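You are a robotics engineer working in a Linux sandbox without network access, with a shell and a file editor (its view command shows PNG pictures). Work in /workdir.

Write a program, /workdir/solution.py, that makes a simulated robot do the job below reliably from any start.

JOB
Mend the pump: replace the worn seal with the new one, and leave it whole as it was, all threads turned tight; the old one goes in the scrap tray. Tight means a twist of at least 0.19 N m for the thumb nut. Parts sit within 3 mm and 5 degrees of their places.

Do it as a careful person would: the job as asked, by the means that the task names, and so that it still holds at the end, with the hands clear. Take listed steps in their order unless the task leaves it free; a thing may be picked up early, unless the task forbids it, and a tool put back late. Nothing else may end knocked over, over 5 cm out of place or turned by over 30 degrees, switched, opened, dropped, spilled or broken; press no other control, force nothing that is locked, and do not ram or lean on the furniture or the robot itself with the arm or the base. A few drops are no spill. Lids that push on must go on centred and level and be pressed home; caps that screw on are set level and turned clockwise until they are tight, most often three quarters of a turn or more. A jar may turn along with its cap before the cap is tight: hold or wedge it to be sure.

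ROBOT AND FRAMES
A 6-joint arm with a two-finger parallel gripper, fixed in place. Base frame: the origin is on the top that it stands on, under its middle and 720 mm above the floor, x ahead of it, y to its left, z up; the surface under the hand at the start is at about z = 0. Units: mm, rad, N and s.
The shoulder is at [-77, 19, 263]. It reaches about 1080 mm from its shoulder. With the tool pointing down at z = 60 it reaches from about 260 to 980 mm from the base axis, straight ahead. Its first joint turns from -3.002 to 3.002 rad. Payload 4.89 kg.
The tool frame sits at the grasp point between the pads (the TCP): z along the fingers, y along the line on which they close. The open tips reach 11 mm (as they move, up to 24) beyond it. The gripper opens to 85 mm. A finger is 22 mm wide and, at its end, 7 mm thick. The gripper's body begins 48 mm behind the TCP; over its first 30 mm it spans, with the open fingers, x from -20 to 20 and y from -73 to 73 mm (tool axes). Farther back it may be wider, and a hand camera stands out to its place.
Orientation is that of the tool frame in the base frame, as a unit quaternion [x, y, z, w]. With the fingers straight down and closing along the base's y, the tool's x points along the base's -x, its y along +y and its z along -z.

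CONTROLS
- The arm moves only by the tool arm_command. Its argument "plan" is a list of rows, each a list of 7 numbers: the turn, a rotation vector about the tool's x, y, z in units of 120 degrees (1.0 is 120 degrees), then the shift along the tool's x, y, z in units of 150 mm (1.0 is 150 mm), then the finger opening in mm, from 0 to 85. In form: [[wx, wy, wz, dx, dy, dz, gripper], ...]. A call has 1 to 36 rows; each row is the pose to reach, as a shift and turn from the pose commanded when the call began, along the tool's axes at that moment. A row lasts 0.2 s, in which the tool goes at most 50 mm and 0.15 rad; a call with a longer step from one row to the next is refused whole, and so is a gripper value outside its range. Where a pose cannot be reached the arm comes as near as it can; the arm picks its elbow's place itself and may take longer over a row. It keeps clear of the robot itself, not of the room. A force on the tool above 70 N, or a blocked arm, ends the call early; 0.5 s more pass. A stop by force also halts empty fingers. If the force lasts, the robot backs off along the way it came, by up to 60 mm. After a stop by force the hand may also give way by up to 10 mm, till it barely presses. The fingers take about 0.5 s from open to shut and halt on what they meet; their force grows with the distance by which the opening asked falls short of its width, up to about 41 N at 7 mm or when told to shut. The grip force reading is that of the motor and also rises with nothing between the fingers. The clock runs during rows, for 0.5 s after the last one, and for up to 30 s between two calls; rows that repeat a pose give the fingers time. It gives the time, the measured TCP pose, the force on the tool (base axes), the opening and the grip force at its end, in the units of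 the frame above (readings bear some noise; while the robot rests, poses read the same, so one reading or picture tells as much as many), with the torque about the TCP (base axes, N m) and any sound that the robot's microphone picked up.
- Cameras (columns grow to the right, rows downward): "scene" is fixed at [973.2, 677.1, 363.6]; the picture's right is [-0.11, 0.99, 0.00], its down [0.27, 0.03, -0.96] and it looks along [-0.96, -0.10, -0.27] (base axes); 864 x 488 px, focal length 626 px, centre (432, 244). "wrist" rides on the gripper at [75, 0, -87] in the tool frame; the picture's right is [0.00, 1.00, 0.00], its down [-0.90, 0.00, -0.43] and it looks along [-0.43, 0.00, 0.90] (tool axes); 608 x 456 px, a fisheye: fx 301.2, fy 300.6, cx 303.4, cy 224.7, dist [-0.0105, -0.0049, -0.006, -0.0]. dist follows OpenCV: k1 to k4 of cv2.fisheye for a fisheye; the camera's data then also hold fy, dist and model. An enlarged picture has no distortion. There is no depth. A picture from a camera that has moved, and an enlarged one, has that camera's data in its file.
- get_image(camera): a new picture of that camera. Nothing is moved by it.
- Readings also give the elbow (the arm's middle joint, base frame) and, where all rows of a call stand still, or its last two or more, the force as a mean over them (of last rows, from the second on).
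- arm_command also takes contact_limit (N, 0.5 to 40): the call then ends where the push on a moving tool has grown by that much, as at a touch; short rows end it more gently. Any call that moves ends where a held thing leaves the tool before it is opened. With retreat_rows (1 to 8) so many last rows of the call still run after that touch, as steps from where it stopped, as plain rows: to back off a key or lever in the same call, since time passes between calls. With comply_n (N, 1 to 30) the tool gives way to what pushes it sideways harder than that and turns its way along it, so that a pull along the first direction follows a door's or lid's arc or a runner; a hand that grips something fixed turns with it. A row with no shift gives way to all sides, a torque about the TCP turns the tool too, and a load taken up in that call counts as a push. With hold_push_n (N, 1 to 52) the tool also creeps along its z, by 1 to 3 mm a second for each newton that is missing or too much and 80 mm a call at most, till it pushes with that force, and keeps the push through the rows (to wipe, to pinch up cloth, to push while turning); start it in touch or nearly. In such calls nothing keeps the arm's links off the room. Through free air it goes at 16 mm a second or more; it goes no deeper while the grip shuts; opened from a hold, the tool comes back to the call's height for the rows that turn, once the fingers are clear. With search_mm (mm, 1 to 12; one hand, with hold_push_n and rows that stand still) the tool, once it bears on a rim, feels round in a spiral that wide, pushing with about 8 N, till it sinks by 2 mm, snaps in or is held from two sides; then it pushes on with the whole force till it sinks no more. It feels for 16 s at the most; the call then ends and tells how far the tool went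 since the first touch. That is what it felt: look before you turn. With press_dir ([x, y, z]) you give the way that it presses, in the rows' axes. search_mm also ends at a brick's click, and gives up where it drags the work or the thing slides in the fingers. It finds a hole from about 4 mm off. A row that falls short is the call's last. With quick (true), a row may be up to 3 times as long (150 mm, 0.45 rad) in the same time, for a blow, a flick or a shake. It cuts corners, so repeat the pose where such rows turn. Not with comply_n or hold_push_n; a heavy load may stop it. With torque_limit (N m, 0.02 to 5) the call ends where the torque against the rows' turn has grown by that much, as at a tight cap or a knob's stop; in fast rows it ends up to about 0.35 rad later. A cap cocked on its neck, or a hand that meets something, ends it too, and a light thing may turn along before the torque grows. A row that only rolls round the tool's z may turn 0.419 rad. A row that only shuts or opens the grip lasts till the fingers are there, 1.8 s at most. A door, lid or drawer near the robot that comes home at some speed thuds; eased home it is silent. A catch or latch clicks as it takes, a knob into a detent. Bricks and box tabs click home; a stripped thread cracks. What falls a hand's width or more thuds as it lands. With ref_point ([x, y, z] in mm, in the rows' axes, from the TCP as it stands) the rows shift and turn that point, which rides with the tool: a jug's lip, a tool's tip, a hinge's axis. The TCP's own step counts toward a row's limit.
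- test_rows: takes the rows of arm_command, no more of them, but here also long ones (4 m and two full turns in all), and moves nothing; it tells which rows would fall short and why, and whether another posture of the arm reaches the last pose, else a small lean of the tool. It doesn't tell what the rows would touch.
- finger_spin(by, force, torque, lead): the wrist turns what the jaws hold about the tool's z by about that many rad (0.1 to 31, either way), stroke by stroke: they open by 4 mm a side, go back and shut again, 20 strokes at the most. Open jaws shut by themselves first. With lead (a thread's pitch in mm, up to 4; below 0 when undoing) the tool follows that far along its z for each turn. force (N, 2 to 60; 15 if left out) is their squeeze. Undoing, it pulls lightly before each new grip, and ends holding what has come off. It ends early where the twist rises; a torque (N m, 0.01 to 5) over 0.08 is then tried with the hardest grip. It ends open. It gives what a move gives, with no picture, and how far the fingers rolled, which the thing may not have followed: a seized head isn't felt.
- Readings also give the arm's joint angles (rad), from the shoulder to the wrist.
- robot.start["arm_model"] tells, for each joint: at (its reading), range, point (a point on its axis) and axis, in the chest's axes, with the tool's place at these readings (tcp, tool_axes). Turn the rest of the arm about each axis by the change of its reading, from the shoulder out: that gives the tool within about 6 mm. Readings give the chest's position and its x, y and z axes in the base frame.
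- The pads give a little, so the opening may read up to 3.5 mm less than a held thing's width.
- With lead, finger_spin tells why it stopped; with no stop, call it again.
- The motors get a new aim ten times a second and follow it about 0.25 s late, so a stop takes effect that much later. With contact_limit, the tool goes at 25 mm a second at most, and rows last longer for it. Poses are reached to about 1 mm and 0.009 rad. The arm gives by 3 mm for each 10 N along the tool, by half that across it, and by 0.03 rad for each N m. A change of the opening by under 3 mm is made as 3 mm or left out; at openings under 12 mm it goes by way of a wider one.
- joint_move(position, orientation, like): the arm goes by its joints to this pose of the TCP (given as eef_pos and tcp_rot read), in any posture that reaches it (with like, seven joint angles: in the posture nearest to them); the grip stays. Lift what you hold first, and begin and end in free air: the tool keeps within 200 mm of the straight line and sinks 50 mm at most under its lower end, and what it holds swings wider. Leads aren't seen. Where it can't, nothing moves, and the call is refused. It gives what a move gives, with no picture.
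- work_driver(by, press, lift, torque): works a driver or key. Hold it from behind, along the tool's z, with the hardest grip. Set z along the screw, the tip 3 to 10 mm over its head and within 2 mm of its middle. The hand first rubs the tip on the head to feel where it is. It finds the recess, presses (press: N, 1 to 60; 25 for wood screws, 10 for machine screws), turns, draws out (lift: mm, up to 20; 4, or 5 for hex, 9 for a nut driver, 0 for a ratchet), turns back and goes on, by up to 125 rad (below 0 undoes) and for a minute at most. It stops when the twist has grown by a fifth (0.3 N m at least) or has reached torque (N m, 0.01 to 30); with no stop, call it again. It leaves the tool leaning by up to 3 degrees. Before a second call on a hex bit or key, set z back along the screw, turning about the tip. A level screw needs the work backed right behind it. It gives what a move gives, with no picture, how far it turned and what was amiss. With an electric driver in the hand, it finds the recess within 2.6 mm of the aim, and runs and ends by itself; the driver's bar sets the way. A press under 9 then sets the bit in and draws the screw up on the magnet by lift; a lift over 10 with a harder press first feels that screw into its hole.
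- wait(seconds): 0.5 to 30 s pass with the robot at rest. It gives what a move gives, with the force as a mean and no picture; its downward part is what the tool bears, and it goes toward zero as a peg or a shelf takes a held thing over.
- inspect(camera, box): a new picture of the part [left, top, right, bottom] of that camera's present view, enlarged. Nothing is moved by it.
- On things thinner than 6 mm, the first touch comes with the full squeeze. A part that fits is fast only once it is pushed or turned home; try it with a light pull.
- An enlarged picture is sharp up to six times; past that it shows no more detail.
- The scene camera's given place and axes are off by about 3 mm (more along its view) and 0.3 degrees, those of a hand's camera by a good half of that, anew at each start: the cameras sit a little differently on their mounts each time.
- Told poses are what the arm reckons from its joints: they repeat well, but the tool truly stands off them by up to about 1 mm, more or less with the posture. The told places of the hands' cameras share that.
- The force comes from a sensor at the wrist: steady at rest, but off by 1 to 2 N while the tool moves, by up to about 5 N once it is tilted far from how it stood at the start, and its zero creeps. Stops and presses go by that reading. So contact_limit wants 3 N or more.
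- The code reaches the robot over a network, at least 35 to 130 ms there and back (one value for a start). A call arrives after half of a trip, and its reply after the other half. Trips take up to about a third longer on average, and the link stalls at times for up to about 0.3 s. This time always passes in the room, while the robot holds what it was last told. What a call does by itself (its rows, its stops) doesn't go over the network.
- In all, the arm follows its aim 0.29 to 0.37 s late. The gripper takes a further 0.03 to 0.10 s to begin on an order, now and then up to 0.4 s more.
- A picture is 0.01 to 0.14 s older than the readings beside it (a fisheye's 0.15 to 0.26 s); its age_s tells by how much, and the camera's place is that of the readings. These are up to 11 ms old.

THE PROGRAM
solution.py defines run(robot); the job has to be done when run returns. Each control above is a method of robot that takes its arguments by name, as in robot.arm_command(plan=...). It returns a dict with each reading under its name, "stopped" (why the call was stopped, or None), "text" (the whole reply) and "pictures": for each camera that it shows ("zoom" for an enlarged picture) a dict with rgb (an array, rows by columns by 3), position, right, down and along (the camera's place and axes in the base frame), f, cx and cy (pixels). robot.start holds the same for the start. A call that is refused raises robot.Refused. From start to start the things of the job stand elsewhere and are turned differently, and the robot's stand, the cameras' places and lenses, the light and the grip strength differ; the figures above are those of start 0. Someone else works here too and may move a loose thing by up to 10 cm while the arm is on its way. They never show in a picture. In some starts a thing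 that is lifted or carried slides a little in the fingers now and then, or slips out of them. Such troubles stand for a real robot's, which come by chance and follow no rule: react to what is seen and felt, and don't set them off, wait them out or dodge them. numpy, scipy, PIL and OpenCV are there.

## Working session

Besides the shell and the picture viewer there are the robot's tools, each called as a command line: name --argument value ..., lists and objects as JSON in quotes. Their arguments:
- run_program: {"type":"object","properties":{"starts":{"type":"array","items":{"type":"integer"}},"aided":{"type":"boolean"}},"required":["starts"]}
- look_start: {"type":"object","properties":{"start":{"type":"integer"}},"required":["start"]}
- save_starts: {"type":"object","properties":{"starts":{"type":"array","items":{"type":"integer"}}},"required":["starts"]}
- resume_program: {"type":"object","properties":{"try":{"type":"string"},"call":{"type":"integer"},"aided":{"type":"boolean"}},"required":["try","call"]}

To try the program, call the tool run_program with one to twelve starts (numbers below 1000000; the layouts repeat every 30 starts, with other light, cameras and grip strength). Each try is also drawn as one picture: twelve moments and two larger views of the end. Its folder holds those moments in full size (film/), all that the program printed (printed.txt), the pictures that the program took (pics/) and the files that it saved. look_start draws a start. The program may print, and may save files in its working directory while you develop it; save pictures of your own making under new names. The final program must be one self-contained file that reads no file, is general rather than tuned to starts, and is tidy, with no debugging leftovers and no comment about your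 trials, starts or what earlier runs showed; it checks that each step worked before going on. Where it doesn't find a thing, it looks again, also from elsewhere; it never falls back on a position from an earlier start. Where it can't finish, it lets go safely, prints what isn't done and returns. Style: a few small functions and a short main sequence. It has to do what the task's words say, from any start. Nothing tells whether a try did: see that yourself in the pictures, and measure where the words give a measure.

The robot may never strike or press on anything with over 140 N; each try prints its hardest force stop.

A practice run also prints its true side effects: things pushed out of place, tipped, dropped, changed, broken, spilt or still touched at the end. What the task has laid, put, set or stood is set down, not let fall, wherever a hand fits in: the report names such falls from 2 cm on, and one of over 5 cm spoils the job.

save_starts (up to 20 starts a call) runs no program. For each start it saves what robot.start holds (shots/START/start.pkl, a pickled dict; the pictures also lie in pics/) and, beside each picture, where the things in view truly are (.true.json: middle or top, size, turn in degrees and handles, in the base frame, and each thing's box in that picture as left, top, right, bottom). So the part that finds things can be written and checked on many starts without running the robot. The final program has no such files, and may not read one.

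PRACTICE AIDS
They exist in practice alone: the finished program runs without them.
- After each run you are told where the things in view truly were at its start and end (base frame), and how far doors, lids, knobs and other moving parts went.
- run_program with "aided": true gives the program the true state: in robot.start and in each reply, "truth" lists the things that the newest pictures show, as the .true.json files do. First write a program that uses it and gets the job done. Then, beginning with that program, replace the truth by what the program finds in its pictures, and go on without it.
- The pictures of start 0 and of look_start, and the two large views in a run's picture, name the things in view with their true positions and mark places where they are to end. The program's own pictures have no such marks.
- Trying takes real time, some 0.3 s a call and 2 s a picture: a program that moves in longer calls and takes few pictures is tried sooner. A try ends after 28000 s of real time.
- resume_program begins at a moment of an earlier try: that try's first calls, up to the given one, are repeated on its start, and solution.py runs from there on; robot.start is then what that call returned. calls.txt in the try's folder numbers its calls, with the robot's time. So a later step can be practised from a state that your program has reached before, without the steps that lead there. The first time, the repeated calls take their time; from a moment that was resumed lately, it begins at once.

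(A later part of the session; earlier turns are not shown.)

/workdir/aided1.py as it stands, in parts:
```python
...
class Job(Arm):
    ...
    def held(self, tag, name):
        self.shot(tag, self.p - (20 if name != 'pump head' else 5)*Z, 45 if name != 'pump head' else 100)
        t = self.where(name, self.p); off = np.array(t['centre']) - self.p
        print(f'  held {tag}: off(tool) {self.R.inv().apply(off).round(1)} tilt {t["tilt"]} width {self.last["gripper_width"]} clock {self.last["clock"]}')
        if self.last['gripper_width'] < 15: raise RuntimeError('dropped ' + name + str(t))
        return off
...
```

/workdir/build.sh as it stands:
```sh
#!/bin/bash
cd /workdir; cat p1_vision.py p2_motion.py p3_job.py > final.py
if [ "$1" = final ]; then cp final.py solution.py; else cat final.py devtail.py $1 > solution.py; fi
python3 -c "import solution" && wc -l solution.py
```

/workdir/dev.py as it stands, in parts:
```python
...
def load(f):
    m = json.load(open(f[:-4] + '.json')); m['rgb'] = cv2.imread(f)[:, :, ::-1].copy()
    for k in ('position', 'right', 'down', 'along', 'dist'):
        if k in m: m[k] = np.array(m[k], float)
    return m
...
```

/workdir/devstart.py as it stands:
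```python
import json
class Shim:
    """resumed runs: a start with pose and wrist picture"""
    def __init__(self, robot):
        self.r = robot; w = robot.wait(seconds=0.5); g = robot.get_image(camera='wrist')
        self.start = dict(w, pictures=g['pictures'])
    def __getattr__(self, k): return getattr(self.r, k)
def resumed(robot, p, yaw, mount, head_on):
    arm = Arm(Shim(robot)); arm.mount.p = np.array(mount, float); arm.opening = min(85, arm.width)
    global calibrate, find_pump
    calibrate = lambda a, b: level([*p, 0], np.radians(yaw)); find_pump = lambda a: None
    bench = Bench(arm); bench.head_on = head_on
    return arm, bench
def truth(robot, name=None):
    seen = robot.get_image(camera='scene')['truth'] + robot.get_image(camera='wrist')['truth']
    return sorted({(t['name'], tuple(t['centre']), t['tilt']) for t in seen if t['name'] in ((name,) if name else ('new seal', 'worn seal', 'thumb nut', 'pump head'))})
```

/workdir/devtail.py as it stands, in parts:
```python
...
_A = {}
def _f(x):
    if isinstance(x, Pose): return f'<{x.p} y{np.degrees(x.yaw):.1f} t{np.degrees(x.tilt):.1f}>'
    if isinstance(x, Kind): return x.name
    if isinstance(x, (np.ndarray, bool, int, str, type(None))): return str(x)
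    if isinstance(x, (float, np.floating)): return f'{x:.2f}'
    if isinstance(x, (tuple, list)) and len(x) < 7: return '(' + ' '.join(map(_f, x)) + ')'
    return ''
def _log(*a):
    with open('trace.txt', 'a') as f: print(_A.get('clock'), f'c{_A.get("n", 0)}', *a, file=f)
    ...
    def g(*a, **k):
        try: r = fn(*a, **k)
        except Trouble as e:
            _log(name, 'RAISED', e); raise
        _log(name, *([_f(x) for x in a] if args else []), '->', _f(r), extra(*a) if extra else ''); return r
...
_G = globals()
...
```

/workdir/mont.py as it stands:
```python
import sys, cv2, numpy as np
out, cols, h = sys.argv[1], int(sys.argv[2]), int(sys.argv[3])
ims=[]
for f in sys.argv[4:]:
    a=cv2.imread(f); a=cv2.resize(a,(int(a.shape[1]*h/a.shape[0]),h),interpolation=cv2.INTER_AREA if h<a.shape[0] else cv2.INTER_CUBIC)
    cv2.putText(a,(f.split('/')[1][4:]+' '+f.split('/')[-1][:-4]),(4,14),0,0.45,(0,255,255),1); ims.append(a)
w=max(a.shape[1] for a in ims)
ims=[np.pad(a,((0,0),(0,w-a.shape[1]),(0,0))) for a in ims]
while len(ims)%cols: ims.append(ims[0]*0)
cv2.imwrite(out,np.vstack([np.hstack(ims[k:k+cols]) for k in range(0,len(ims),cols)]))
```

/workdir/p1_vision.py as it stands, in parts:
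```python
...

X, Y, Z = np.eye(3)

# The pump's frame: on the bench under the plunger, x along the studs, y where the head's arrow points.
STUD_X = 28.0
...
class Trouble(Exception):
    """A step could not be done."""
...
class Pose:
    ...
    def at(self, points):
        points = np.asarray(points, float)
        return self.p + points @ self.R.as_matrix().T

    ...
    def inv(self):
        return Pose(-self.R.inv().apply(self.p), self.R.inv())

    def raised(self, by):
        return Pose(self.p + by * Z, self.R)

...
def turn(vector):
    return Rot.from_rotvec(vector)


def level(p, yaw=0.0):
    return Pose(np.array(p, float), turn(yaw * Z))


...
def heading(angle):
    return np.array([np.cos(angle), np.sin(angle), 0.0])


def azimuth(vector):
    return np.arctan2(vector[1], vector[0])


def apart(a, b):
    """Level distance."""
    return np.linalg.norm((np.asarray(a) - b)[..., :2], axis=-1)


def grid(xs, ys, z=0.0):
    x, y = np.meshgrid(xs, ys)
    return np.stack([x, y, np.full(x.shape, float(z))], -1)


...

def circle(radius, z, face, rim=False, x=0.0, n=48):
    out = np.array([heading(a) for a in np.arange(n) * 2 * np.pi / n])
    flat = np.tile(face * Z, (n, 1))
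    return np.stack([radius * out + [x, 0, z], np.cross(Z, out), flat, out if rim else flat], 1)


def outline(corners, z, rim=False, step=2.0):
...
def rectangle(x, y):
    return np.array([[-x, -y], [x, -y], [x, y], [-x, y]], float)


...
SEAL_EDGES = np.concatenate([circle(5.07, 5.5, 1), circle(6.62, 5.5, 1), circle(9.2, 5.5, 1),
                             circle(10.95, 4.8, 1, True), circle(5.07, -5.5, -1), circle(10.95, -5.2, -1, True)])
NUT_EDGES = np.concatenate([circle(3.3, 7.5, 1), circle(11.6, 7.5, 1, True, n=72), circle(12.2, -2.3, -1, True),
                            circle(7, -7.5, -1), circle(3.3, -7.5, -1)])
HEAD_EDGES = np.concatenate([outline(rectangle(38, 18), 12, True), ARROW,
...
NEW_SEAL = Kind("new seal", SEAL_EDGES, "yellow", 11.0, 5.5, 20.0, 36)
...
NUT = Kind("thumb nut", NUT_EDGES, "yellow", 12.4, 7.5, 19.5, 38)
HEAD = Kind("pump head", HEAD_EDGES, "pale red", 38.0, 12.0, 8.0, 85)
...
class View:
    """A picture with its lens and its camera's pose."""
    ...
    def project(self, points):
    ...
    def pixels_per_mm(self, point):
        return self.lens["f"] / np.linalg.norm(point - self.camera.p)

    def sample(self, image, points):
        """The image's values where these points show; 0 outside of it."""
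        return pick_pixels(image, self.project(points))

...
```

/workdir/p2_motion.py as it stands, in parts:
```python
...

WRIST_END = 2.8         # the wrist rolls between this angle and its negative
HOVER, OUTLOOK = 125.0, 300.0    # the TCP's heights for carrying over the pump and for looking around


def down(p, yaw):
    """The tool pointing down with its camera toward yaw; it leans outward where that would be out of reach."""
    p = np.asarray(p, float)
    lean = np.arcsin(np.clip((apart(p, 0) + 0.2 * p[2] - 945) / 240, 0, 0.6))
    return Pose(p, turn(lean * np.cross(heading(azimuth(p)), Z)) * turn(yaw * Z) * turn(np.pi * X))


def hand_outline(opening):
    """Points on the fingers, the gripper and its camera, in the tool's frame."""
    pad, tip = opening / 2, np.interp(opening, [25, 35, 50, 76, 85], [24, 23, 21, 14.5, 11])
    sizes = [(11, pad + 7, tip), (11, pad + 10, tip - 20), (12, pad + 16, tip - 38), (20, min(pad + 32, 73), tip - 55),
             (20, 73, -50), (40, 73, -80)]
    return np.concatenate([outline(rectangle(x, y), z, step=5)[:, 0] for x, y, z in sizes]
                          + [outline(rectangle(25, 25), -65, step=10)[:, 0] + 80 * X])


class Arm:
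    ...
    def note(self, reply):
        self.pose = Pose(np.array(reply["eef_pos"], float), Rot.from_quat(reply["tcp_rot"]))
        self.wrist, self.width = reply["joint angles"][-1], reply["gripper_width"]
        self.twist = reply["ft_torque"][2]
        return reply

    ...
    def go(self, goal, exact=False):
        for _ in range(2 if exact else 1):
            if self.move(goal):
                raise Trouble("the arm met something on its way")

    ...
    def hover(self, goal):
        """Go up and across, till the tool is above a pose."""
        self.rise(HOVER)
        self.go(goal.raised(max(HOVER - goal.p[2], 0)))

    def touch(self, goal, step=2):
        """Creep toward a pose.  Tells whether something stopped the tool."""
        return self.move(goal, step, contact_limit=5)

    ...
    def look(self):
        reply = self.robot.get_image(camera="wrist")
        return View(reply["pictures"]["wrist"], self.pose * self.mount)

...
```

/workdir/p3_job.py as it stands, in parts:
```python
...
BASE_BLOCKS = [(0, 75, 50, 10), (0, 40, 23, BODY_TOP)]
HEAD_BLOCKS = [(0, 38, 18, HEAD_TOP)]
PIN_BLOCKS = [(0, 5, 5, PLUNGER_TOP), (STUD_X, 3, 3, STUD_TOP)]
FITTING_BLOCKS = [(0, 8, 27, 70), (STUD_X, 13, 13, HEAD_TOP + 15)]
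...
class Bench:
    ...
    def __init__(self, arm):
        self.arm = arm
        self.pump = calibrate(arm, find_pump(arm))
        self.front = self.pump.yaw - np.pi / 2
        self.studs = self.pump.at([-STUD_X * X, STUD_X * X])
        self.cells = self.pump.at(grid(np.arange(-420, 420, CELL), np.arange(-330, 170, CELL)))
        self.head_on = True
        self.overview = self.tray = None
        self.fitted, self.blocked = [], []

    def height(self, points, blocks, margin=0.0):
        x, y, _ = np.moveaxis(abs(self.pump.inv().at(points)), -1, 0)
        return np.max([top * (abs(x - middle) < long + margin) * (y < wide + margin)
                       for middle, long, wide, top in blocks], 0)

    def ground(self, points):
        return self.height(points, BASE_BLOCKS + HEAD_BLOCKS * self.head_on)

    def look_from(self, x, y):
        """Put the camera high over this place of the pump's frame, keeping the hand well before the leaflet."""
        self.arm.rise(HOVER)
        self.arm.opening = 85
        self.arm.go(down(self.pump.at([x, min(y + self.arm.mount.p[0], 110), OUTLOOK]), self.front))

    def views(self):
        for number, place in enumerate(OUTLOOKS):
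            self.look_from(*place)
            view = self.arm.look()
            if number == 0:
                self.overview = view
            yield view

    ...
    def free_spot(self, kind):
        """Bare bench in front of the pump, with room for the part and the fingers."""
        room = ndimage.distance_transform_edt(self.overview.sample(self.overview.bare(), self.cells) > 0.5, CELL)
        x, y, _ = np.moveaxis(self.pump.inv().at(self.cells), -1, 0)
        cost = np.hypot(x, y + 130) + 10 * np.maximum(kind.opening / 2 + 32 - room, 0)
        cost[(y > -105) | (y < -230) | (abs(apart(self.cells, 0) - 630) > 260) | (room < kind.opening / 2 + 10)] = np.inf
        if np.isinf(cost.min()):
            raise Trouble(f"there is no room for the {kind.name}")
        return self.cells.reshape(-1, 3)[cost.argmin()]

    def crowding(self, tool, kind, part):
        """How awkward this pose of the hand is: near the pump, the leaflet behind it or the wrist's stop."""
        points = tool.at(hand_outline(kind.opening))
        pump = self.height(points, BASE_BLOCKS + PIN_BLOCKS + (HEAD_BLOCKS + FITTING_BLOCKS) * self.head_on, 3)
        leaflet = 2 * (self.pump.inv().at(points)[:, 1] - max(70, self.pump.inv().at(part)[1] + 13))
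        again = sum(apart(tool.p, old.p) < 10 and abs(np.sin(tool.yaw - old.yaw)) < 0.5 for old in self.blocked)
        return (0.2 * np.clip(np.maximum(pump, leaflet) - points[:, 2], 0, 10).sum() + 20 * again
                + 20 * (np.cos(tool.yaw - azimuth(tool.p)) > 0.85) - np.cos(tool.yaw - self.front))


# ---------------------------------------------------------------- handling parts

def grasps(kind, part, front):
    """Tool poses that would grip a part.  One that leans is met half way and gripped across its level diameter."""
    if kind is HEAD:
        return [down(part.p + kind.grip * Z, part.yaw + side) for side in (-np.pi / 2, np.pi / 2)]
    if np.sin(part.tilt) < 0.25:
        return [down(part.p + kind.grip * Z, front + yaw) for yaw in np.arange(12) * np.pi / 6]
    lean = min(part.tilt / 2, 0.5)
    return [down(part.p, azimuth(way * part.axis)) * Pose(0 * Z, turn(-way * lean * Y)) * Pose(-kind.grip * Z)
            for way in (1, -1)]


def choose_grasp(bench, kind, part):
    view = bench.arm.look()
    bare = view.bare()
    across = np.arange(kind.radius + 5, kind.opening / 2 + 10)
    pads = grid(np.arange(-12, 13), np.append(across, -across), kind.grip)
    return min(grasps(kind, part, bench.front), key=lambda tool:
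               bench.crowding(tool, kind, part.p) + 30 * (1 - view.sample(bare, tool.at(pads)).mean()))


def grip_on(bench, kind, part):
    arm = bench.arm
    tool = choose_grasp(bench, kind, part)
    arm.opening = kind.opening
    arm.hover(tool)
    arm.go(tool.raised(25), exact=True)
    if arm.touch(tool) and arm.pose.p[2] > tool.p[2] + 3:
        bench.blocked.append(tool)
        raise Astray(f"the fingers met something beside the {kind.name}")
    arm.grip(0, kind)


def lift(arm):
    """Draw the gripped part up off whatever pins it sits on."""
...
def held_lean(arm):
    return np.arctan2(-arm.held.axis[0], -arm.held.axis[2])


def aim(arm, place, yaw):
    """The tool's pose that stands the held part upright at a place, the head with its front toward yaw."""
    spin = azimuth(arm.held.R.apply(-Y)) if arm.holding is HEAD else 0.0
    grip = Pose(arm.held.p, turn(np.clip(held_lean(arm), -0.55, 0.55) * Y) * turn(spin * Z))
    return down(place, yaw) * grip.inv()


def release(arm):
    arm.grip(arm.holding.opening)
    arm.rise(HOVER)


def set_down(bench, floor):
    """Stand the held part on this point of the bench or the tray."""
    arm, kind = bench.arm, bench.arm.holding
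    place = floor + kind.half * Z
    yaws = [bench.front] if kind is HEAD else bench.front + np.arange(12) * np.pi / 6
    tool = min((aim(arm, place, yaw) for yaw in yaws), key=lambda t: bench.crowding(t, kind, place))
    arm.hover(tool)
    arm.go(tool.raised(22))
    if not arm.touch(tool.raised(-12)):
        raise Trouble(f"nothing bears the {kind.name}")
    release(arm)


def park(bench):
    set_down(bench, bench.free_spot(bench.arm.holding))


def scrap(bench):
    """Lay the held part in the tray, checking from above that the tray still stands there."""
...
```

```bash
cd /workdir && grep -v -e fit_model -e blobs runs/014_start43/trace.txt | cut -c1-260 | head -120; ls runs/014_start43; cat runs/014_start43/printed.txt
```

```text
4.2 c2 find_pump  -> <[235.3 685.3   0. ] y45.1 t0.0> 
35.9 c16 calibrate -> <[233.  686.1  -0. ] y45.2 t0.0> mount [ 75.1   1.7 -88.3]
42.7 c20 find  thumb nut [213.3 666.2  81.5] -> <[212.5 667.3  82.6] y0.2 t7.5> 
124.3 c58 unscrew  [213.3 666.2   0. ] 81.50 -> None 
128.0 c60 look_in_hand -> None lean 0.8 w 24.8
130.8 c61    ! eef_pos: [296.8, 613.3, 132.3] | ft_force: [-0.1, -0.2, 0.8] | ft_torque: [0.02, -0.02, -0.02] | gripper_width: 0.0 | grip_force: 39.3 | heard: thud | stopped in row 10: the held thing left the tool; the commanded pose is now the measured one
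130.8 c61 set_down RAISED the thumb nut is not in the fingers
137.0 c65 find  thumb nut [296.8 613.3   7.5] -> <[276.6 630.9   7.2] y0.0 t0.8> 
137.0 c65 bring  thumb nut [213.3 666.2  81.5]   -> [276.6 630.9   7.2] 
143.5 c69 find  thumb nut [252.7 706.   81.5] -> <[251.7 706.6  83.1] y0.2 t8.1> 
225.5 c107 unscrew  [252.7 706.   -0. ] 81.50 -> None 
229.2 c109 look_in_hand -> None lean 0.6 w 24.8
237.6 c112    ! eef_pos: [329.0, 590.6, 28.0] | ft_force: [0.4, -0.3, 1.6] | ft_torque: [0.06, 0.07, 0.01] | gripper_width: 24.3 | grip_force: 49.1 | stopped in row 14: the force on the tool changed by as much as was asked; the commanded pose now lies on the r
240.3 c114 set_down  [329.5 590.3   0. ] -> None 
246.1 c118 find  thumb nut [329.1 590.6   7.5] -> <[328.8 591.6   9. ] y0.1 t6.1> 
246.1 c118 bring  thumb nut [252.7 706.   81.5]   -> [328.8 591.6   9. ] 
253.0 c122 find  pump head [233.  686.1  62. ] -> <[232.5 687.   62.9] y45.0 t2.1> 
253.0 c122 choose_grasp  pump head <[232.5 687.   62.9] y45.0 t2.1> -> <[232.5 687.   70.9] y-45.0 t180.0> 
264.1 c127 grip_on  pump head <[232.5 687.   62.9] y45.0 t2.1> -> None 
268.9 c130 look_in_hand -> None lean -0.4 w 75.9
276.4 c133    ! eef_pos: [274.1, 519.7, 20.1] | ft_force: [-0.2, -0.9, -1.7] | ft_torque: [0.24, -0.06, 0.01] | gripper_width: 75.9 | grip_force: 48.9 | stopped in row 15: the force on the tool changed by as much as was asked; the commanded pose now lies on th
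279.1 c135 set_down  [274.6 517.9   0. ] -> None 
286.6 c139 find  pump head [273.9 519.6  12. ] -> <[275.  519.7  13.1] y45.0 t2.2> 
286.6 c139 bring  pump head [233.  686.1  62. ]   -> [275.  519.7  13.1] 
293.9 c143 find  worn seal [233.  686.1  55.5] -> <[232.9 686.7  57.3] y0.1 t6.3> 
296.2 c144 spot_tray   -> [324.6 771.2   4. ] 
296.2 c144 choose_grasp  worn seal <[232.9 686.7  57.3] y0.1 t6.3> -> <[232.9 686.7  77.3] y15.2 t180.0> 
306.1 c149 grip_on  worn seal <[232.9 686.7  57.3] y0.1 t6.3> -> None 
311.0 c152 look_in_hand -> None lean -1.1 w 21.9
313.8 c153 spot_tray   -> [332.8 761.5   4. ] 
319.9 c156    ! eef_pos: [332.5, 762.8, 31.4] | ft_force: [0.4, -0.9, 1.2] | ft_torque: [0.16, 0.02, 0.01] | gripper_width: 21.9 | grip_force: 48.4 | stopped in row 15: the force on the tool changed by as much as was asked; the commanded pose now lies on the r
322.7 c158 set_down  [332.8 761.5   4. ] -> None 
329.5 c162 find  worn seal [332.3 762.4   5.5] -> <[333.  762.9   9.3] y-0.0 t0.8> 
331.8 c163 spot_tray   -> [324.1 770.9   4. ] 
331.8 c163 bring  worn seal [233.  686.1  55.5]   -> [333.  762.9   9.3] 
340.4 c169 find  new seal None -> <[411.3 620.9   7.3] y0.9 t16.8> 
340.4 c169 choose_grasp  new seal <[411.3 620.9   7.3] y0.9 t16.8> -> <[413.9 619.7  27.1] y-24.8 t171.6> 
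350.2 c174 grip_on  new seal <[411.3 620.9   7.3] y0.9 t16.8> -> None 
355.2 c177 look_in_hand -> None lean 7.5 w 21.6
360.7 c179 look_in_hand -> None lean 7.6 w 21.6
366.8 c182    ! eef_pos: [232.6, 685.4, 76.9] | ft_force: [-0.1, -0.9, 0.8] | ft_torque: [0.15, -0.02, 0.03] | gripper_width: 21.6 | grip_force: 49.3 | stopped in row 14: the force on the tool changed by as much as was asked; the commanded pose now lies on the
366.8 c182 seat  [233.  686.1  55.5] -2.35 66.00 -> None err [ 0.1  0.3 -0.4]
377.2 c188 find  new seal [232.8 685.4  55.5] -> <[233.4 687.2  58.7] y-0.1 t5.1> 
377.2 c188 choose_grasp  new seal <[233.4 687.2  58.7] y-0.1 t5.1> -> <[233.4 687.2  78.7] y15.2 t180.0> 
387.4 c193 grip_on  new seal <[233.4 687.2  58.7] y-0.1 t5.1> -> None 
392.2 c196 look_in_hand -> None lean -0.4 w 21.3
398.2 c198 look_in_hand -> None lean -0.8 w 21.3
404.3 c201    ! eef_pos: [232.5, 685.4, 79.5] | ft_force: [0.3, -0.2, 1.1] | ft_torque: [0.03, 0.03, 0.01] | gripper_width: 21.3 | grip_force: 49.0 | stopped in row 14: the force on the tool changed by as much as was asked; the commanded pose now lies on the r
404.3 c201 seat  [233.  686.1  55.5] -2.35 66.00 -> None err [ 0.1  0.4 -0. ]
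414.8 c207 find  new seal [232.6 685.3  55.5] -> <[233.4 687.2  57.3] y0.0 t1.2> 
414.8 c207 bring  new seal None   -> [233.4 687.2  57.3] 
421.6 c211 find  pump head [275.  519.7  13.1] -> <[275.4 519.8  13. ] y45.2 t1.2> 
421.6 c211 choose_grasp  pump head <[275.4 519.8  13. ] y45.2 t1.2> -> <[275.4 519.8  21. ] y-44.8 t180.0> 
432.7 c216 grip_on  pump head <[275.4 519.8  13. ] y45.2 t1.2> -> None 
437.7 c219 look_in_hand -> None lean -0.3 w 75.9
441.0 c221 look_in_hand -> None lean -0.1 w 75.9
448.9 c224    ! eef_pos: [232.2, 686.5, 71.4] | ft_force: [-0.3, -2.0, -2.6] | ft_torque: [0.25, -0.02, 0.0] | gripper_width: 75.9 | grip_force: 49.0 | stopped in row 20: the force on the tool changed by as much as was asked; the commanded pose now lies on the
448.9 c224 seat  [233.  686.1  62. ] -0.78 84.00 -> None err [-0.5 -0.3  0.2]
458.5 c230 find  pump head [232.1 686.3  62. ] -> <[232.7 687.   63.4] y45.2 t1.2> 
458.5 c230 bring  pump head [275.  519.7  13.1]   -> [232.7 687.   63.4] 
465.4 c234 find  thumb nut [276.6 630.9   7.2] -> <[276.7 631.2   8.6] y0.1 t4.5> 
465.4 c234 choose_grasp  thumb nut <[276.7 631.2   8.6] y0.1 t4.5> -> <[276.7 631.2  28.1] y-44.8 t180.0> 
475.0 c239 grip_on RAISED the thumb nut is not in the fingers
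482.3 c244 find  thumb nut [276.8 631.2   7.5] -> <[328.9 591.2   8.5] y0.1 t4.6> 
482.3 c244 choose_grasp  thumb nut <[328.9 591.2   8.5] y0.1 t4.6> -> <[328.9 591.2  28. ] y-44.8 t180.0> 
491.9 c249 grip_on  thumb nut <[328.9 591.2   8.5] y0.1 t4.6> -> None 
496.9 c252 look_in_hand -> None lean 0.6 w 24.3
500.0 c254 look_in_hand -> None lean 0.6 w 24.3
504.5 c257    ! eef_pos: [213.7, 665.5, 108.6] | ft_force: [0.8, -0.9, 0.6] | ft_torque: [0.11, 0.08, 0.01] | gripper_width: 24.3 | grip_force: 48.9 | stopped in row 7: the force on the tool changed by as much as was asked; the commanded pose now lies on the r
504.5 c257 seat  [213.3 666.2  87.7] -0.78 84.00 -> None err [ 0.  -0.5  0.6]
589.5 c293    ! eef_pos: [213.1, 665.9, 102.6] | ft_force: [0.1, 0.0, -0.1] | ft_torque: [0.06, 0.05, -0.18] | gripper_width: 24.3 | grip_force: 48.9 | stopped in row 3: the torque grew by the amount asked; the commanded pose is now the measured one
596.1 c298 final_twist  [213.3 666.2   0. ] 81.70 -> True twist 0.45
605.7 c304 find  thumb nut [213.5 666.3  81.5] -> <[213.9 666.7  80.6] y0.1 t3.2> 
605.7 c304 bring  thumb nut [276.6 630.9   7.2]   -> [213.9 666.7  80.6] 
612.1 c308 find  thumb nut [328.8 591.6   9. ] -> <[255.9 534.9   7.8] y0.0 t1.8> 
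612.1 c308 choose_grasp  thumb nut <[255.9 534.9   7.8] y0.0 t1.8> -> <[255.9 534.9  27.3] y-44.8 t180.0> 
621.9 c313 grip_on  thumb nut <[255.9 534.9   7.8] y0.0 t1.8> -> None 
626.9 c316 look_in_hand -> None lean 0.8 w 24.8
628.7 c317    ! eef_pos: [252.3, 679.3, 125.0] | ft_force: [0.7, -1.2, 0.2] | ft_torque: [0.2, 0.1, -0.02] | gripper_width: 0.0 | grip_force: 34.8 | heard: thud | stopped in row 5: the held thing left the tool; the commanded pose is now the measured one
628.7 c317 seat RAISED the thumb nut is not in the fingers
643.3 c326 find  thumb nut [252.3 679.3  57.5] -> <[184.8 530.7   3.7] y0.0 t2.4> 
643.3 c326 choose_grasp  thumb nut <[184.8 530.7   7.5] y0.0 t2.4> -> <[184.8 530.7  27. ] y-14.8 t180.0> 
653.0 c331 grip_on  thumb nut <[184.8 530.7   7.5] y0.0 t2.4> -> None 
658.0 c334 look_in_hand -> None lean 1.3 w 24.0
661.2 c336 look_in_hand -> None lean 1.2 w 24.0
666.4 c339 seat  [252.7 706.   87.7] -0.78 84.00 -> None err [ 0.1  0.1 -5.4]
678.0 c345    ! eef_pos: [252.5, 706.0, 109.6] | ft_force: [-0.7, 0.0, 0.9] | ft_torque: [0.04, -0.03, 0.01] | gripper_width: 15.7 | grip_force: 48.9 | stopped in row 4: the torque grew by the amount asked; the commanded pose is now the measured one
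699.1 c365 final_twist  [252.7 706.   -0. ] 86.93 -> False twist 0.02
842.0 c422    ! eef_pos: [302.3, 630.5, 132.1] | ft_force: [-0.3, -1.0, 0.0] | ft_torque: [0.14, -0.01, -0.01] | gripper_width: 0.0 | grip_force: 35.7 | heard: thud | stopped in row 9: the held thing left the tool; the commanded pose is now the measured one
842.0 c422 set_down RAISED the thumb nut is not in the fingers
853.1 c429 find  thumb nut [302.3 630.5   7.5] -> <[287.3 646.8   6.3] y0.3 t8.5> 
853.1 c429 choose_grasp  thumb nut <[287.3 646.8   7.5] y0.3 t8.5> -> <[287.3 646.8  27. ] y-44.8 t180.0> 
862.7 c434 grip_on  thumb nut <[287.3 646.8   7.5] y0.3 t8.5> -> None 
867.7 c437 look_in_hand -> None lean 1.0 w 24.3
870.4 c439 look_in_hand -> None lean 0.7 w 24.3
875.3 c442 seat  [252.7 706.   87.7] -0.78 84.00 -> None err [-0.  -0.2 -5.1]
887.0 c448    ! eef_pos: [252.9, 705.6, 109.5] | ft_force: [-2.5, -4.7, 8.7] | ft_torque: [-0.34, 0.15, 0.0] | gripper_width: 15.7 | grip_force: 48.8 | stopped in row 3: the torque grew by the amount asked; the commanded pose is now the measured one
908.3 c468 final_twist  [252.7 706.   -0. ] 86.98 -> False twist -0.02
915.6 c473    ! eef_pos: [252.6, 706.4, 109.4] | ft_force: [-0.8, -0.2, 0.6] | ft_torque: [0.04, -0.18, 0.08] | gripper_width: 15.1 | grip_force: 48.3 | stopped in row 4: the torque grew by the amount asked; the commanded pose is now the measured one
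928.3 c484 final_twist  [252.7 706.   -0. ] 86.87 -> True twist 0.37
938.5 c490 find  thumb nut [252.8 706.3  81.5] -> <[251.3 708.4  85.8] y1.1 t16.1> 
998.8 c518 unscrew  [252.7 706.   -0. ] 83.33 -> None 
1002.5 c520 look_in_hand RAISED the thumb nut cannot be made out in the fingers
1009.8 c523    ! eef_pos: [324.7, 594.5, 50.1] | ft_force: [0.1, -0.8, 1.1] | ft_torque: [0.1, 0.02, 0.01] | gripper_width: 0.0 | grip_force: 35.8 | heard: thud | stopped in row 3: the held thing left the tool; the commanded pose is now the measured one
1009.8 c523 set_down RAISED the thumb nut is not in the fingers
1030.5 c533 find RAISED the thumb nut was not found
1030.5 c533 bring RAISED the thumb nut was not found
calls.txt
film
film.png
pics
printed.txt
solution.py
trace.txt
Trying again: the thumb nut is not in the fingers.
Trying again: the thumb nut is not in the fingers.
Trying again: the thumb nut is not in the fingers.
Trying again: the thumb nut has not caught its thread.
Trying again: the thumb nut cannot be made out in the fingers.
Stopped: the thumb nut was not found.  Not done: nuts on and tight.
```

```bash
cd /workdir && grep -B1 look_in_hand runs/014_start43/trace.txt | grep -v '^--' | cut -c1-120; sed -n 60,75p runs/014_start43/calls.txt | cut -c1-200; python3 - <<'E'
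import json,numpy as np
for s in range(30):
    t=json.load(open(f'shots/{s}/pics/000_scene.true.json')); t=t if isinstance(t,list) else t.get('things',t)
    h=[x for x in t if x['name']=='pump head']
    if h: c=h[0]['centre']; print(s, np.round(c), h[0]['yaw'], 'r',round(np.hypot(*c[:2])), 'az', round(np.degrees(np.arctan2(c[1],c[0]))), end=' | ')
    if s%2: print()
print([ (x['name'],x.get('size')) for x in t])
E
```

```text
128.0 c60 fit_model -> (<[ 0.5  0.2 19.8] y0.0 t179.2> 0.93) 
128.0 c60 look_in_hand -> None lean 0.8 w 24.8
229.2 c109 fit_model -> (<[ 0.3  0.2 20. ] y0.0 t179.4> 0.94) 
229.2 c109 look_in_hand -> None lean 0.6 w 24.8
268.9 c130 fit_model -> (<[1.7 0.3 7.9] y-90.2 t179.6> 0.77) 
268.9 c130 look_in_hand -> None lean -0.4 w 75.9
311.0 c152 fit_model -> (<[ 0.4  0.2 21.7] y15.0 t178.7> 0.95) 
311.0 c152 look_in_hand -> None lean -1.1 w 21.9
355.2 c177 fit_model -> (<[ 1.8  0.2 22. ] y-25.0 t172.5> 0.81) 
355.2 c177 look_in_hand -> None lean 7.5 w 21.6
360.7 c179 fit_model -> (<[ 1.9  0.2 21.8] y-25.0 t172.4> 0.73) 
360.7 c179 look_in_hand -> None lean 7.6 w 21.6
392.2 c196 fit_model -> (<[-1.2  0.1 23.8] y15.3 t178.4> 0.89) 
392.2 c196 look_in_hand -> None lean -0.4 w 21.3
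398.2 c198 fit_model -> (<[-1.4  0.2 24. ] y15.3 t178.8> 0.78) 
398.2 c198 look_in_hand -> None lean -0.8 w 21.3
437.7 c219 fit_model -> (<[0.6 0.3 9.2] y-90.0 t179.6> 0.72) 
437.7 c219 look_in_hand -> None lean -0.3 w 75.9
441.0 c221 fit_model -> (<[0.7 0.3 9.2] y-90.0 t179.7> 0.79) 
441.0 c221 look_in_hand -> None lean -0.1 w 75.9
496.9 c252 fit_model -> (<[-0.1  0.3 20.1] y-45.2 t179.3> 0.98) 
496.9 c252 look_in_hand -> None lean 0.6 w 24.3
500.0 c254 fit_model -> (<[-0.2  0.2 20.3] y-45.2 t179.4> 0.97) 
500.0 c254 look_in_hand -> None lean 0.6 w 24.3
626.9 c316 fit_model -> (<[ 1.2  0.3 19.5] y-45.0 t179.2> 0.98) 
626.9 c316 look_in_hand -> None lean 0.8 w 24.8
658.0 c334 fit_model -> (<[ 0.7  0.1 23.2] y-14.8 t178.4> 0.66) 
658.0 c334 look_in_hand -> None lean 1.3 w 24.0
661.2 c336 fit_model -> (<[ 0.7  0.2 23. ] y-14.8 t178.5> 0.69) 
661.2 c336 look_in_hand -> None lean 1.2 w 24.0
867.7 c437 fit_model -> (<[ 2.3  0.1 22.7] y-44.6 t178.9> 0.69) 
867.7 c437 look_in_hand -> None lean 1.0 w 24.3
870.4 c439 fit_model -> (<[ 2.1  0.2 22.9] y-44.6 t179.2> 0.70) 
870.4 c439 look_in_hand -> None lean 0.7 w 24.3
1002.5 c520 fit_model -> (<[-1.1  0.3 20.4] y0.0 t153.0> 0.50) 
1002.5 c520 look_in_hand RAISED the thumb nut cannot be made out in the fingers
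60 106.4 s arm_command
61 107.6 s arm_command
62 111.1 s arm_command
63 112.3 s arm_command
64 115.9 s arm_command
65 117.0 s arm_command
66 118.2 s arm_command
67 121.8 s arm_command
68 124.3 s arm_command
69 126.9 s arm_command
70 128.0 s wait
71 128.1 s inspect
72 130.8 s arm_command
73 132.8 s arm_command
74 132.8 s get_image
75 134.0 s wait
0 [163. 615.  62.] 45.0 r 636 az 75 | 1 [233. 686.  62.] 45.0 r 724 az 71 | 
2 [233. 686.  62.] 45.0 r 724 az 71 | 3 [233. 615.  62.] 45.0 r 658 az 69 | 
4 [ 686. -233.   62.] -45.0 r 724 az -19 | 5 [269. 651.  62.] 45.0 r 704 az 68 | 
6 [233. 686.  62.] 45.0 r 724 az 71 | 7 [198. 651.  62.] 45.0 r 680 az 73 | 
8 [ 686. -233.   62.] -45.0 r 724 az -19 | 9 [198. 651.  62.] 45.0 r 680 az 73 | 
10 [269. 651.  62.] 45.0 r 704 az 68 | 11 [269. 651.  62.] 45.0 r 704 az 68 | 
12 [233. 615.  62.] 45.0 r 658 az 69 | 13 [233. 686.  62.] 45.0 r 724 az 71 | 
14 [233. 686.  62.] 45.0 r 724 az 71 | 15 [233. 686.  62.] 45.0 r 724 az 71 | 
16 [269. 651.  62.] 45.0 r 704 az 68 | 17 [233. 686.  62.] 45.0 r 724 az 71 | 
18 [198. 580.  62.] 45.0 r 613 az 71 | 19 [ 270. -600.   62.] -90.0 r 658 az -66 | 
20 [233. 615.  62.] 45.0 r 658 az 69 | 21 [304. 757.  62.] 45.0 r 816 az 68 | 
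22 [269. 651.  62.] 45.0 r 704 az 68 | 23 [339. 721.  62.] 45.0 r 797 az 65 | 
24 [233. 615.  62.] 45.0 r 658 az 69 | 25 [233. 686.  62.] 45.0 r 724 az 71 | 
26 [163. 615.  62.] 45.0 r 636 az 75 | 27 [ 320. -550.   62.] -90.0 r 636 az -60 | 
28 [339. 721.  62.] 45.0 r 797 az 65 | 29 [233. 686.  62.] 45.0 r 724 az 71 | 
[('new seal', [22.0, 22.0, 11.0]), ('pump head', [76.0, 52.0, 24.0]), ('thumb nut', [25.0, 25.0, 15.0]), ('thumb nut', [25.0, 25.0, 15.0]), ('scrap', [114.0, 84.0]), ('red cartridge', [21.0, 21.0, 73.0]), ('yellow cartridge', [21.0, 21.0, 73.0]), ('bleed screw', [25.0, 25.0, 30.0]), ('yellow stopcock', [13.0, 18.0, 28.0]), ('green cartridge', [21.0, 21.0, 73.0]), ('blue stopcock', [13.0, 18.0, 28.0]), ('fittings holder', [170.0, 190.0, 16.0]), ('vacuum gauge', [40.0, 40.0, 37.0]), ('leaflet', [420.0, 193.0, 265.0]), ('red stopcock', [13.0, 18.0, 28.0]), ('blue cartridge', [21.0, 21.0, 73.0])]
```

```bash
cd /workdir && cp p1_vision.py p1_old.py && cp p2_motion.py p2_old.py && cp p3_job.py p3_old.py && python3 - <<'E'
import re
def sub(f, a, b):
    s=open(f).read(); assert s.count(a)==1,(f,a,s.count(a)); open(f,'w').write(s.replace(a,b))
sub('p1_vision.py','''def circle(radius, z, face, rim=False, x=0.0, n=48):
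    out = np.array([heading(a) for a in np.arange(n) * 2 * np.pi / n])
    flat = np.tile(face * Z, (n, 1))
    return np.stack([radius * out + [x, 0, z], np.cross(Z, out), flat, out if rim else flat], 1)
''','''def circle(radius, z, face, rim=0.0, x=0.0, n=48):
    """rim: the angle by which the outer face falls away."""
    out = np.array([heading(a) for a in np.arange(n) * 2 * np.pi / n])
    flat = np.tile(face * Z, (n, 1))
    return np.stack([radius * out + [x, 0, z], np.cross(Z, out), flat, np.cos(rim) * flat + np.sin(rim) * out], 1)
''')
sub('p1_vision.py','''                             circle(10.95, 4.8, 1, True), circle(5.07, -5.5, -1), circle(10.95, -5.2, -1, True)])
NUT_EDGES = np.concatenate([circle(3.3, 7.5, 1), circle(11.6, 7.5, 1, True, n=72), circle(12.2, -2.3, -1, True),
                            circle(7, -7.5, -1), circle(3.3, -7.5, -1)])''','''                             circle(10.95, 4.8, 1, SQUARE), circle(5.07, -5.5, -1), circle(10.95, -5.2, -1, SQUARE)])
NUT_EDGES = np.concatenate([circle(3.3, 7.5, 1), circle(11.6, 7.5, 1, SQUARE, n=72), circle(12.3, -2.4, -1, SQUARE),
                            circle(11.4, -2.5, -1), circle(7.9, -7.5, -1, 0.8), circle(4.05, -7.5, -1)])''')
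sub('p1_vision.py','''X, Y, Z = np.eye(3)
''','''X, Y, Z = np.eye(3)
SQUARE = np.pi / 2
''')
sub('p2_motion.py','''    sizes = [(11, pad + 7, tip), (11, pad + 10, tip - 20), (12, pad + 16, tip - 38), (20, min(pad + 32, 73), tip - 55),
             (20, 73, -50), (40, 73, -80)]
    return np.concatenate([outline(rectangle(x, y), z, step=5)[:, 0] for x, y, z in sizes]
                          + [outline(rectangle(25, 25), -65, step=10)[:, 0] + 80 * X])
''','''    slices = [(0, 11, pad + 7, tip), (0, 11, pad + 13, tip - 20), (0, 14, pad + 27, -20), (0, 20, 73, -50),
              (18, 74, 22, -78), (25, 78, 40, -105), (0, 45, 45, -150)]
    return np.concatenate([outline(rectangle(x, y), z, step=5)[:, 0] + middle * X for middle, x, y, z in slices])
''')
sub('p3_job.py','''        self.overview = self.tray = None
''','''        self.overview = self.bare = self.tray = None
''')
sub('p3_job.py','''                self.overview = view
''','''                self.overview, self.bare = view, view.bare()
''')
sub('p3_job.py','self.overview.sample(self.overview.bare(), self.cells)','self.overview.sample(self.bare, self.cells)')
s=open('p3_job.py').read()
a=s.index('    def crowding('); b=s.index('def grip_on(')
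s=s[:a]+'''    def crowding(self, tool, kind, part):
        """How awkward this pose of the hand is: near the pump, the leaflet behind it, other things or the arm's limits."""
        points = tool.at(hand_outline(kind.opening))
        pump = self.height(points, BASE_BLOCKS + PIN_BLOCKS + (HEAD_BLOCKS + FITTING_BLOCKS) * self.head_on, 3)
        leaflet = 2 * (self.pump.inv().at(points)[:, 1] - max(70, self.pump.inv().at(part)[1] + 13))
        low = points[(points[:, 2] < 35) & (apart(points, part) > kind.radius + 25)]
        clutter = np.sum(self.overview.sample(self.bare, low) < 0.5) if len(low) else 0
        again = sum(apart(tool.p, old.p) < 10 and abs(np.sin(tool.yaw - old.yaw)) < 0.5 for old in self.blocked)
        strained = np.cos(tool.yaw - azimuth(tool.p)) > 0.85 or not 330 < apart(tool.at(-WRIST_BACK * Z), 0) < REACH
        return (0.2 * np.clip(np.maximum(pump, leaflet) - points[:, 2], 0, 10).sum() + 0.5 * clutter
                + 20 * (again + strained) - np.cos(tool.yaw - self.front))


# ---------------------------------------------------------------- handling parts

def grasps(bench, kind, part):
    """Tool poses that would grip a part, each with its awkwardness.

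    A round part that is not upright is gripped across its level diameter, if possible by a hand that leans
    toward its top, so that leaning the other way turns it over."""
    lean = 0.0 if kind is HEAD else min(part.tilt / 2, np.pi / 4)
    if kind is HEAD:
        yaws = [part.yaw - SQUARE, part.yaw + SQUARE]
    elif np.sin(part.tilt) < 0.1:
        yaws = bench.front + np.arange(12) * np.pi / 6
    else:
        yaws = [azimuth(part.axis), azimuth(-part.axis)]
    foot = part.p[2] - kind.half * abs(np.cos(part.tilt)) - kind.radius * np.sin(part.tilt)
    for yaw in yaws:
        for angle in {0.0, lean, -lean}:
            tool = down(part.p, yaw) * Pose(0 * Z, turn(angle * Y)) * Pose((4 * abs(angle) - kind.grip) * Z)
            tips = tool.at(hand_outline(2 * kind.radius))[:, 2].min()
            tool = tool.raised(max(max(foot, bench.ground(part.p)) + 1 - tips, 0))
            yield tool, bench.crowding(tool, kind, part.p) + 10 * (tool.inv() * part).tilt * -1


def choose_grasp(bench, kind, part):
    view = bench.arm.look()
    bare = view.bare()
    across = np.arange(kind.radius + 5, kind.opening / 2 + 10)
    pads = grid(np.arange(-12, 13), np.append(across, -across), kind.grip)
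    return min(grasps(bench, kind, part), key=lambda g: g[1] - 30 * view.sample(bare, g[0].at(pads)).mean())[0]


'''+s[b:]
s=s.replace("+ 10 * (tool.inv() * part).tilt * -1","- 10 * (tool.inv() * part).tilt")
a=s.index('def aim('); b=s.index('def release(')
s=s[:a]+'''def aim(arm, place, yaw):
    """The tool's pose that stands the held part at a place, the head with its front toward yaw.

    The part is to stand upright; if the hand cannot lean that far, on its rim or else upside down."""
    spin = azimuth(arm.held.R.apply(-Y)) if arm.holding is HEAD else 0.0
    lean = held_lean(arm)
    lean -= np.sign(lean) * SQUARE * np.ceil(abs(lean) / SQUARE - 0.6)
    return down(place, yaw) * Pose(arm.held.p, turn(np.clip(lean, -0.8, 0.8) * Y) * turn(spin * Z)).inv()


'''+s[b:]
a=s.index('def set_down('); b=s.index('def park(')
s=s[:a]+'''def set_down(bench, floor):
    """Stand the held part on this point of the bench or the tray, so that it is easy to pick up again."""
    arm, kind = bench.arm, bench.arm.holding
    place = floor + kind.half * Z

    def awkwardness(tool):
        return bench.crowding(tool, kind, place) + min(cost for _, cost in grasps(bench, kind, tool * arm.held))

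    yaws = [bench.front] if kind is HEAD else bench.front + np.arange(12) * np.pi / 6
    tool = min((aim(arm, place, yaw) for yaw in yaws), key=awkwardness)
    arm.hover(tool)
    arm.go(tool.raised(25))
    if not arm.touch(tool.raised(-12)):
        raise Trouble(f"nothing bears the {kind.name}")
    release(arm)


'''+s[b:]
open('p3_job.py','w').write(s)
sub('p2_motion.py','''WRIST_END = 2.8         # the wrist rolls between this angle and its negative
''','''WRIST_END = 2.8         # the wrist rolls between this angle and its negative
WRIST_BACK, REACH = 240.0, 945.0    # the wrist's distance behind the TCP, and at most from the base's axis
''')
sub('p2_motion.py','0.2 * p[2] - 945) / 240','0.2 * p[2] - REACH) / WRIST_BACK')
E
cat > d2.py <<'E'
def snap(robot, arm, tag, point, radius):
    arm.note(robot.wait(seconds=0.5))
    whole = View(arm.lens, arm.pose * arm.mount); size = whole.rgb.shape[1::-1]
    half = np.clip(radius * whole.pixels_per_mm(point), size[0] / 12, min(size) / 2)
    middle = np.clip(whole.project(point), half, size - half)
    r = robot.inspect(camera="wrist", box=[int(v) for v in (*middle - half, *middle + half)])
    pic = r['pictures']['zoom']; k = _A['k'] = _A.get('k', 0) + 1
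    cv2.imwrite(f'e{k:02}_{tag}.png', pic['rgb'][:, :, ::-1])
    m = {a: (np.asarray(b).tolist()) for a, b in pic.items() if a != 'rgb'}
    m.update(tcp=arm.pose.p.tolist(), quat=arm.pose.R.as_quat().tolist(), mount=arm.mount.p.tolist(), mountq=arm.mount.R.as_quat().tolist(), truth=r.get('truth'), point=list(map(float, point)), held=None if not arm.holding else [arm.held.p.tolist(), arm.held.R.as_quat().tolist()])
    json.dump(m, open(f'e{k:02}_{tag}.json', 'w'))
    return r['truth']
def survey(robot, arm, bench, kind, part, tag):
    x, y = bench.pump.inv().at(part.p)[:2]
    for name, place in (('side', (x + 120, y)), ('front', (x, y - 100)), ('above', (x, y))):
        bench.look_from(*place); t = snap(robot, arm, f'{tag}_{name}', part.p, 32)
    t = min((a for a in t if a['name'] == kind.name), key=lambda a: apart(np.array(a['centre']), part.p))
    _log(tag, 'expected', _f(part), 'true', t['centre'], t['tilt'], t['foot_top_z'])
    return np.array(t['centre'], float)
def run(robot):
    arm, bench = resumed(robot, (162.6, 615.1), 44.9, (76.7, 1.1, -89.4), False)
    for kind, name, p in ((NUT, 'nut', (207, 477, 7.5)), (NEW_SEAL, 'seal', (203, 595, 15.5))):
        part = level(p); part.p[:2] = survey(robot, arm, bench, kind, part, name + '_up')[:2]
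        part.R = turn(np.pi * X)
        for tag in ('rim', 'down', 'rim2', 'up2'):
            next(bench.views()); bench.look_from(*bench.pump.inv().at(part.p)[:2])
            grip_on(bench, kind, part); arm.held = arm.pose.inv() * part
            lift(arm); _log('held', _f(arm.held), np.degrees(held_lean(arm)), arm.width)
            snap(robot, arm, f'{name}_hand_to_{tag}', arm.pose.at(arm.held.p), 30)
            rel = release
            def grab(a):
                _A['at'] = a.pose * a.held; rel(a)
            _G['release'] = grab; park(bench); _G['release'] = rel
            part = _A['at']; part.p[:2] = survey(robot, arm, bench, kind, part, f'{name}_{tag}')[:2]
            if tag.startswith('rim'): part.p[2] = kind.radius
            else: part = Pose(np.append(part.p[:2], kind.half), turn(np.pi * X))
E
./build.sh "devstart.py d2.py"
```

```text
994 solution.py
```

resume_program --try "014_start30" --call 200 --aided true

```text
start 30: the program crashed; ended at 396 s after 54 calls; force stops 0; side effects: pp nut1 is still touched; picture: runs/016_start30/film.png
truly, at the start (base frame, mm): new seal middle [203.0, 595.0, 16.0], turned 133.0 degrees; pump head middle [163.0, 615.0, 62.0], turned 45.0 degrees; thumb nut middle [143.0, 595.0, 82.0], turned 45.0 degrees; thumb nut middle [182.0, 635.0, 82.0], turned 45.0 degrees; scrap top [332.0, 757.0, 4.0], turned 42.0 degrees; seal rest middle [50.0, 445.0, 7.0], turned 49.0 degrees; vacuum gauge middle [-122.0, 274.0, 27.0], turned 45.0 degrees
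truly, at the end (base frame, mm): new seal middle [203.0, 595.0, 16.0], turned 133.0 degrees; pump head middle [346.0, 524.0, 12.0], turned 45.0 degrees; thumb nut middle [254.0, 524.0, 8.0], turned 38.0 degrees; thumb nut middle [205.0, 479.0, 19.0], turned 26.0 degrees; worn seal middle [335.0, 755.0, 10.0], turned 105.0 degrees; scrap top [332.0, 757.0, 4.0], turned 42.0 degrees; seal rest middle [50.0, 445.0, 7.0], turned 49.0 degrees; scrap tray middle [332.0, 757.0, 11.0], turned 42.0 degrees; leaflet middle [-13.0, 782.0, 133.0], turned 49.0 degrees; vacuum gauge middle [-122.0, 274.0, 27.0], turned 45.0 degrees; bleed screw middle [-179.0, 330.0, 23.0], turned 45.0 degrees; blue cartridge middle [-146.0, 209.0, 46.0], turned 45.0 degrees; green cartridge middle [-178.0, 242.0, 46.0], turned 45.0 degrees; fittings holder middle [-194.0, 258.0, 8.0], turned 45.0 degrees
Traceback (most recent call last):
  File "solution.py", line 991, in run
    _G['release'] = grab; park(bench); _G['release'] = rel
                          ~~~~^^^^^^^
  File "solution.py", line 686, in park
    set_down(bench, bench.free_spot(bench.arm.holding))
    ~~~~~~~~^^^^^^^^^^^^^^^^^^^^^^^^^^^^^^^^^^^^^^^^^^^
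  File "solution.py", line 921, in g
    try: r = fn(*a, **k)
             ~~^^^^^^^^^
  File "solution.py", line 680, in set_down
    if not arm.touch(tool.raised(-12)):
           ~~~~~~~~~^^^^^^^^^^^^^^^^^^
  File "solution.py", line 408, in touch
    return self.move(goal, step, contact_limit=5)
           ~~~~~~~~~^^^^^^^^^^^^^^^^^^^^^^^^^^^^^
  File "solution.py", line 389, in move
    raise Trouble("a place is out of reach")
<run_path>.Trouble: a place is out of reach
```

```bash
cd /workdir && cut -c1-330 runs/016_start30/trace.txt; ls runs/016_start30; python3 mont.py v/a.png 4 330 runs/016_start30/e*.png
```

```text
327.9 c6 nut_up expected <[207.  477.    7.5] y0.0 t0.0> true [207.0, 477.0, 8.0] 0 [0.0, 15.0]
330.9 c8 choose_grasp  thumb nut <[207.  477.    7.5] y0.0 t180.0> -> <[195.8 480.   25.7] y-15.1 t135.0> 
341.2 c13 grip_on  thumb nut <[207.  477.    7.5] y0.0 t180.0> -> None 
345.0 c15 held <[-4.4  0.2 21.6] y-20.5 t44.8> 135.1828025026195 24.5
355.9 c19    ! eef_pos: [270.9, 442.1, 24.9] | ft_force: [1.6, 2.2, -0.4] | ft_torque: [-0.2, 0.11, 0.08] | gripper_width: 24.5 | grip_force: 40.4 | stopped in row 13: the force on the tool changed by as much as was asked; the commanded pose now lies on the row's line, as far along as the tool got
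358.5 c21 set_down  [275.5 459.3   0. ] -> None 
368.8 c27 nut_rim expected <[275.6 460.   12.9] y-14.4 t89.7> true [275.0, 460.0, 13.0] 90 [-5.0, 30.0]
371.7 c29 choose_grasp  thumb nut <[275.  460.   12.4] y-14.4 t89.7> -> <[278.1 471.1  25.8] y-105.5 t135.1> 
382.6 c34 grip_on  thumb nut <[275.  460.   12.4] y-14.4 t89.7> -> None 
386.4 c36 held <[-0.7 -0.1 17.8] y-159.5 t135.2> 44.80224859528129 24.5
396.5 c40    ! eef_pos: [201.4, 466.8, 31.0] | ft_force: [1.5, 2.1, -1.2] | ft_torque: [-0.19, 0.13, 0.08] | gripper_width: 24.5 | grip_force: 41.1 | out of reach, approached as far as the arm can: row 9 (row 9: the arm would meet the robot's body; short by 4.0 mm and 0.0 rad)
396.5 c40 set_down RAISED a place is out of reach
calls.txt
e01_nut_up_side.json
e01_nut_up_side.png
e02_nut_up_front.json
e02_nut_up_front.png
e03_nut_up_above.json
e03_nut_up_above.png
e04_nut_hand_to_rim.json
e04_nut_hand_to_rim.png
e05_nut_rim_side.json
e05_nut_rim_side.png
e06_nut_rim_front.json
e06_nut_rim_front.png
e07_nut_rim_above.json
e07_nut_rim_above.png
e08_nut_hand_to_down.json
e08_nut_hand_to_down.png
film
film.png
pics
printed.txt
solution.py
trace.txt
```

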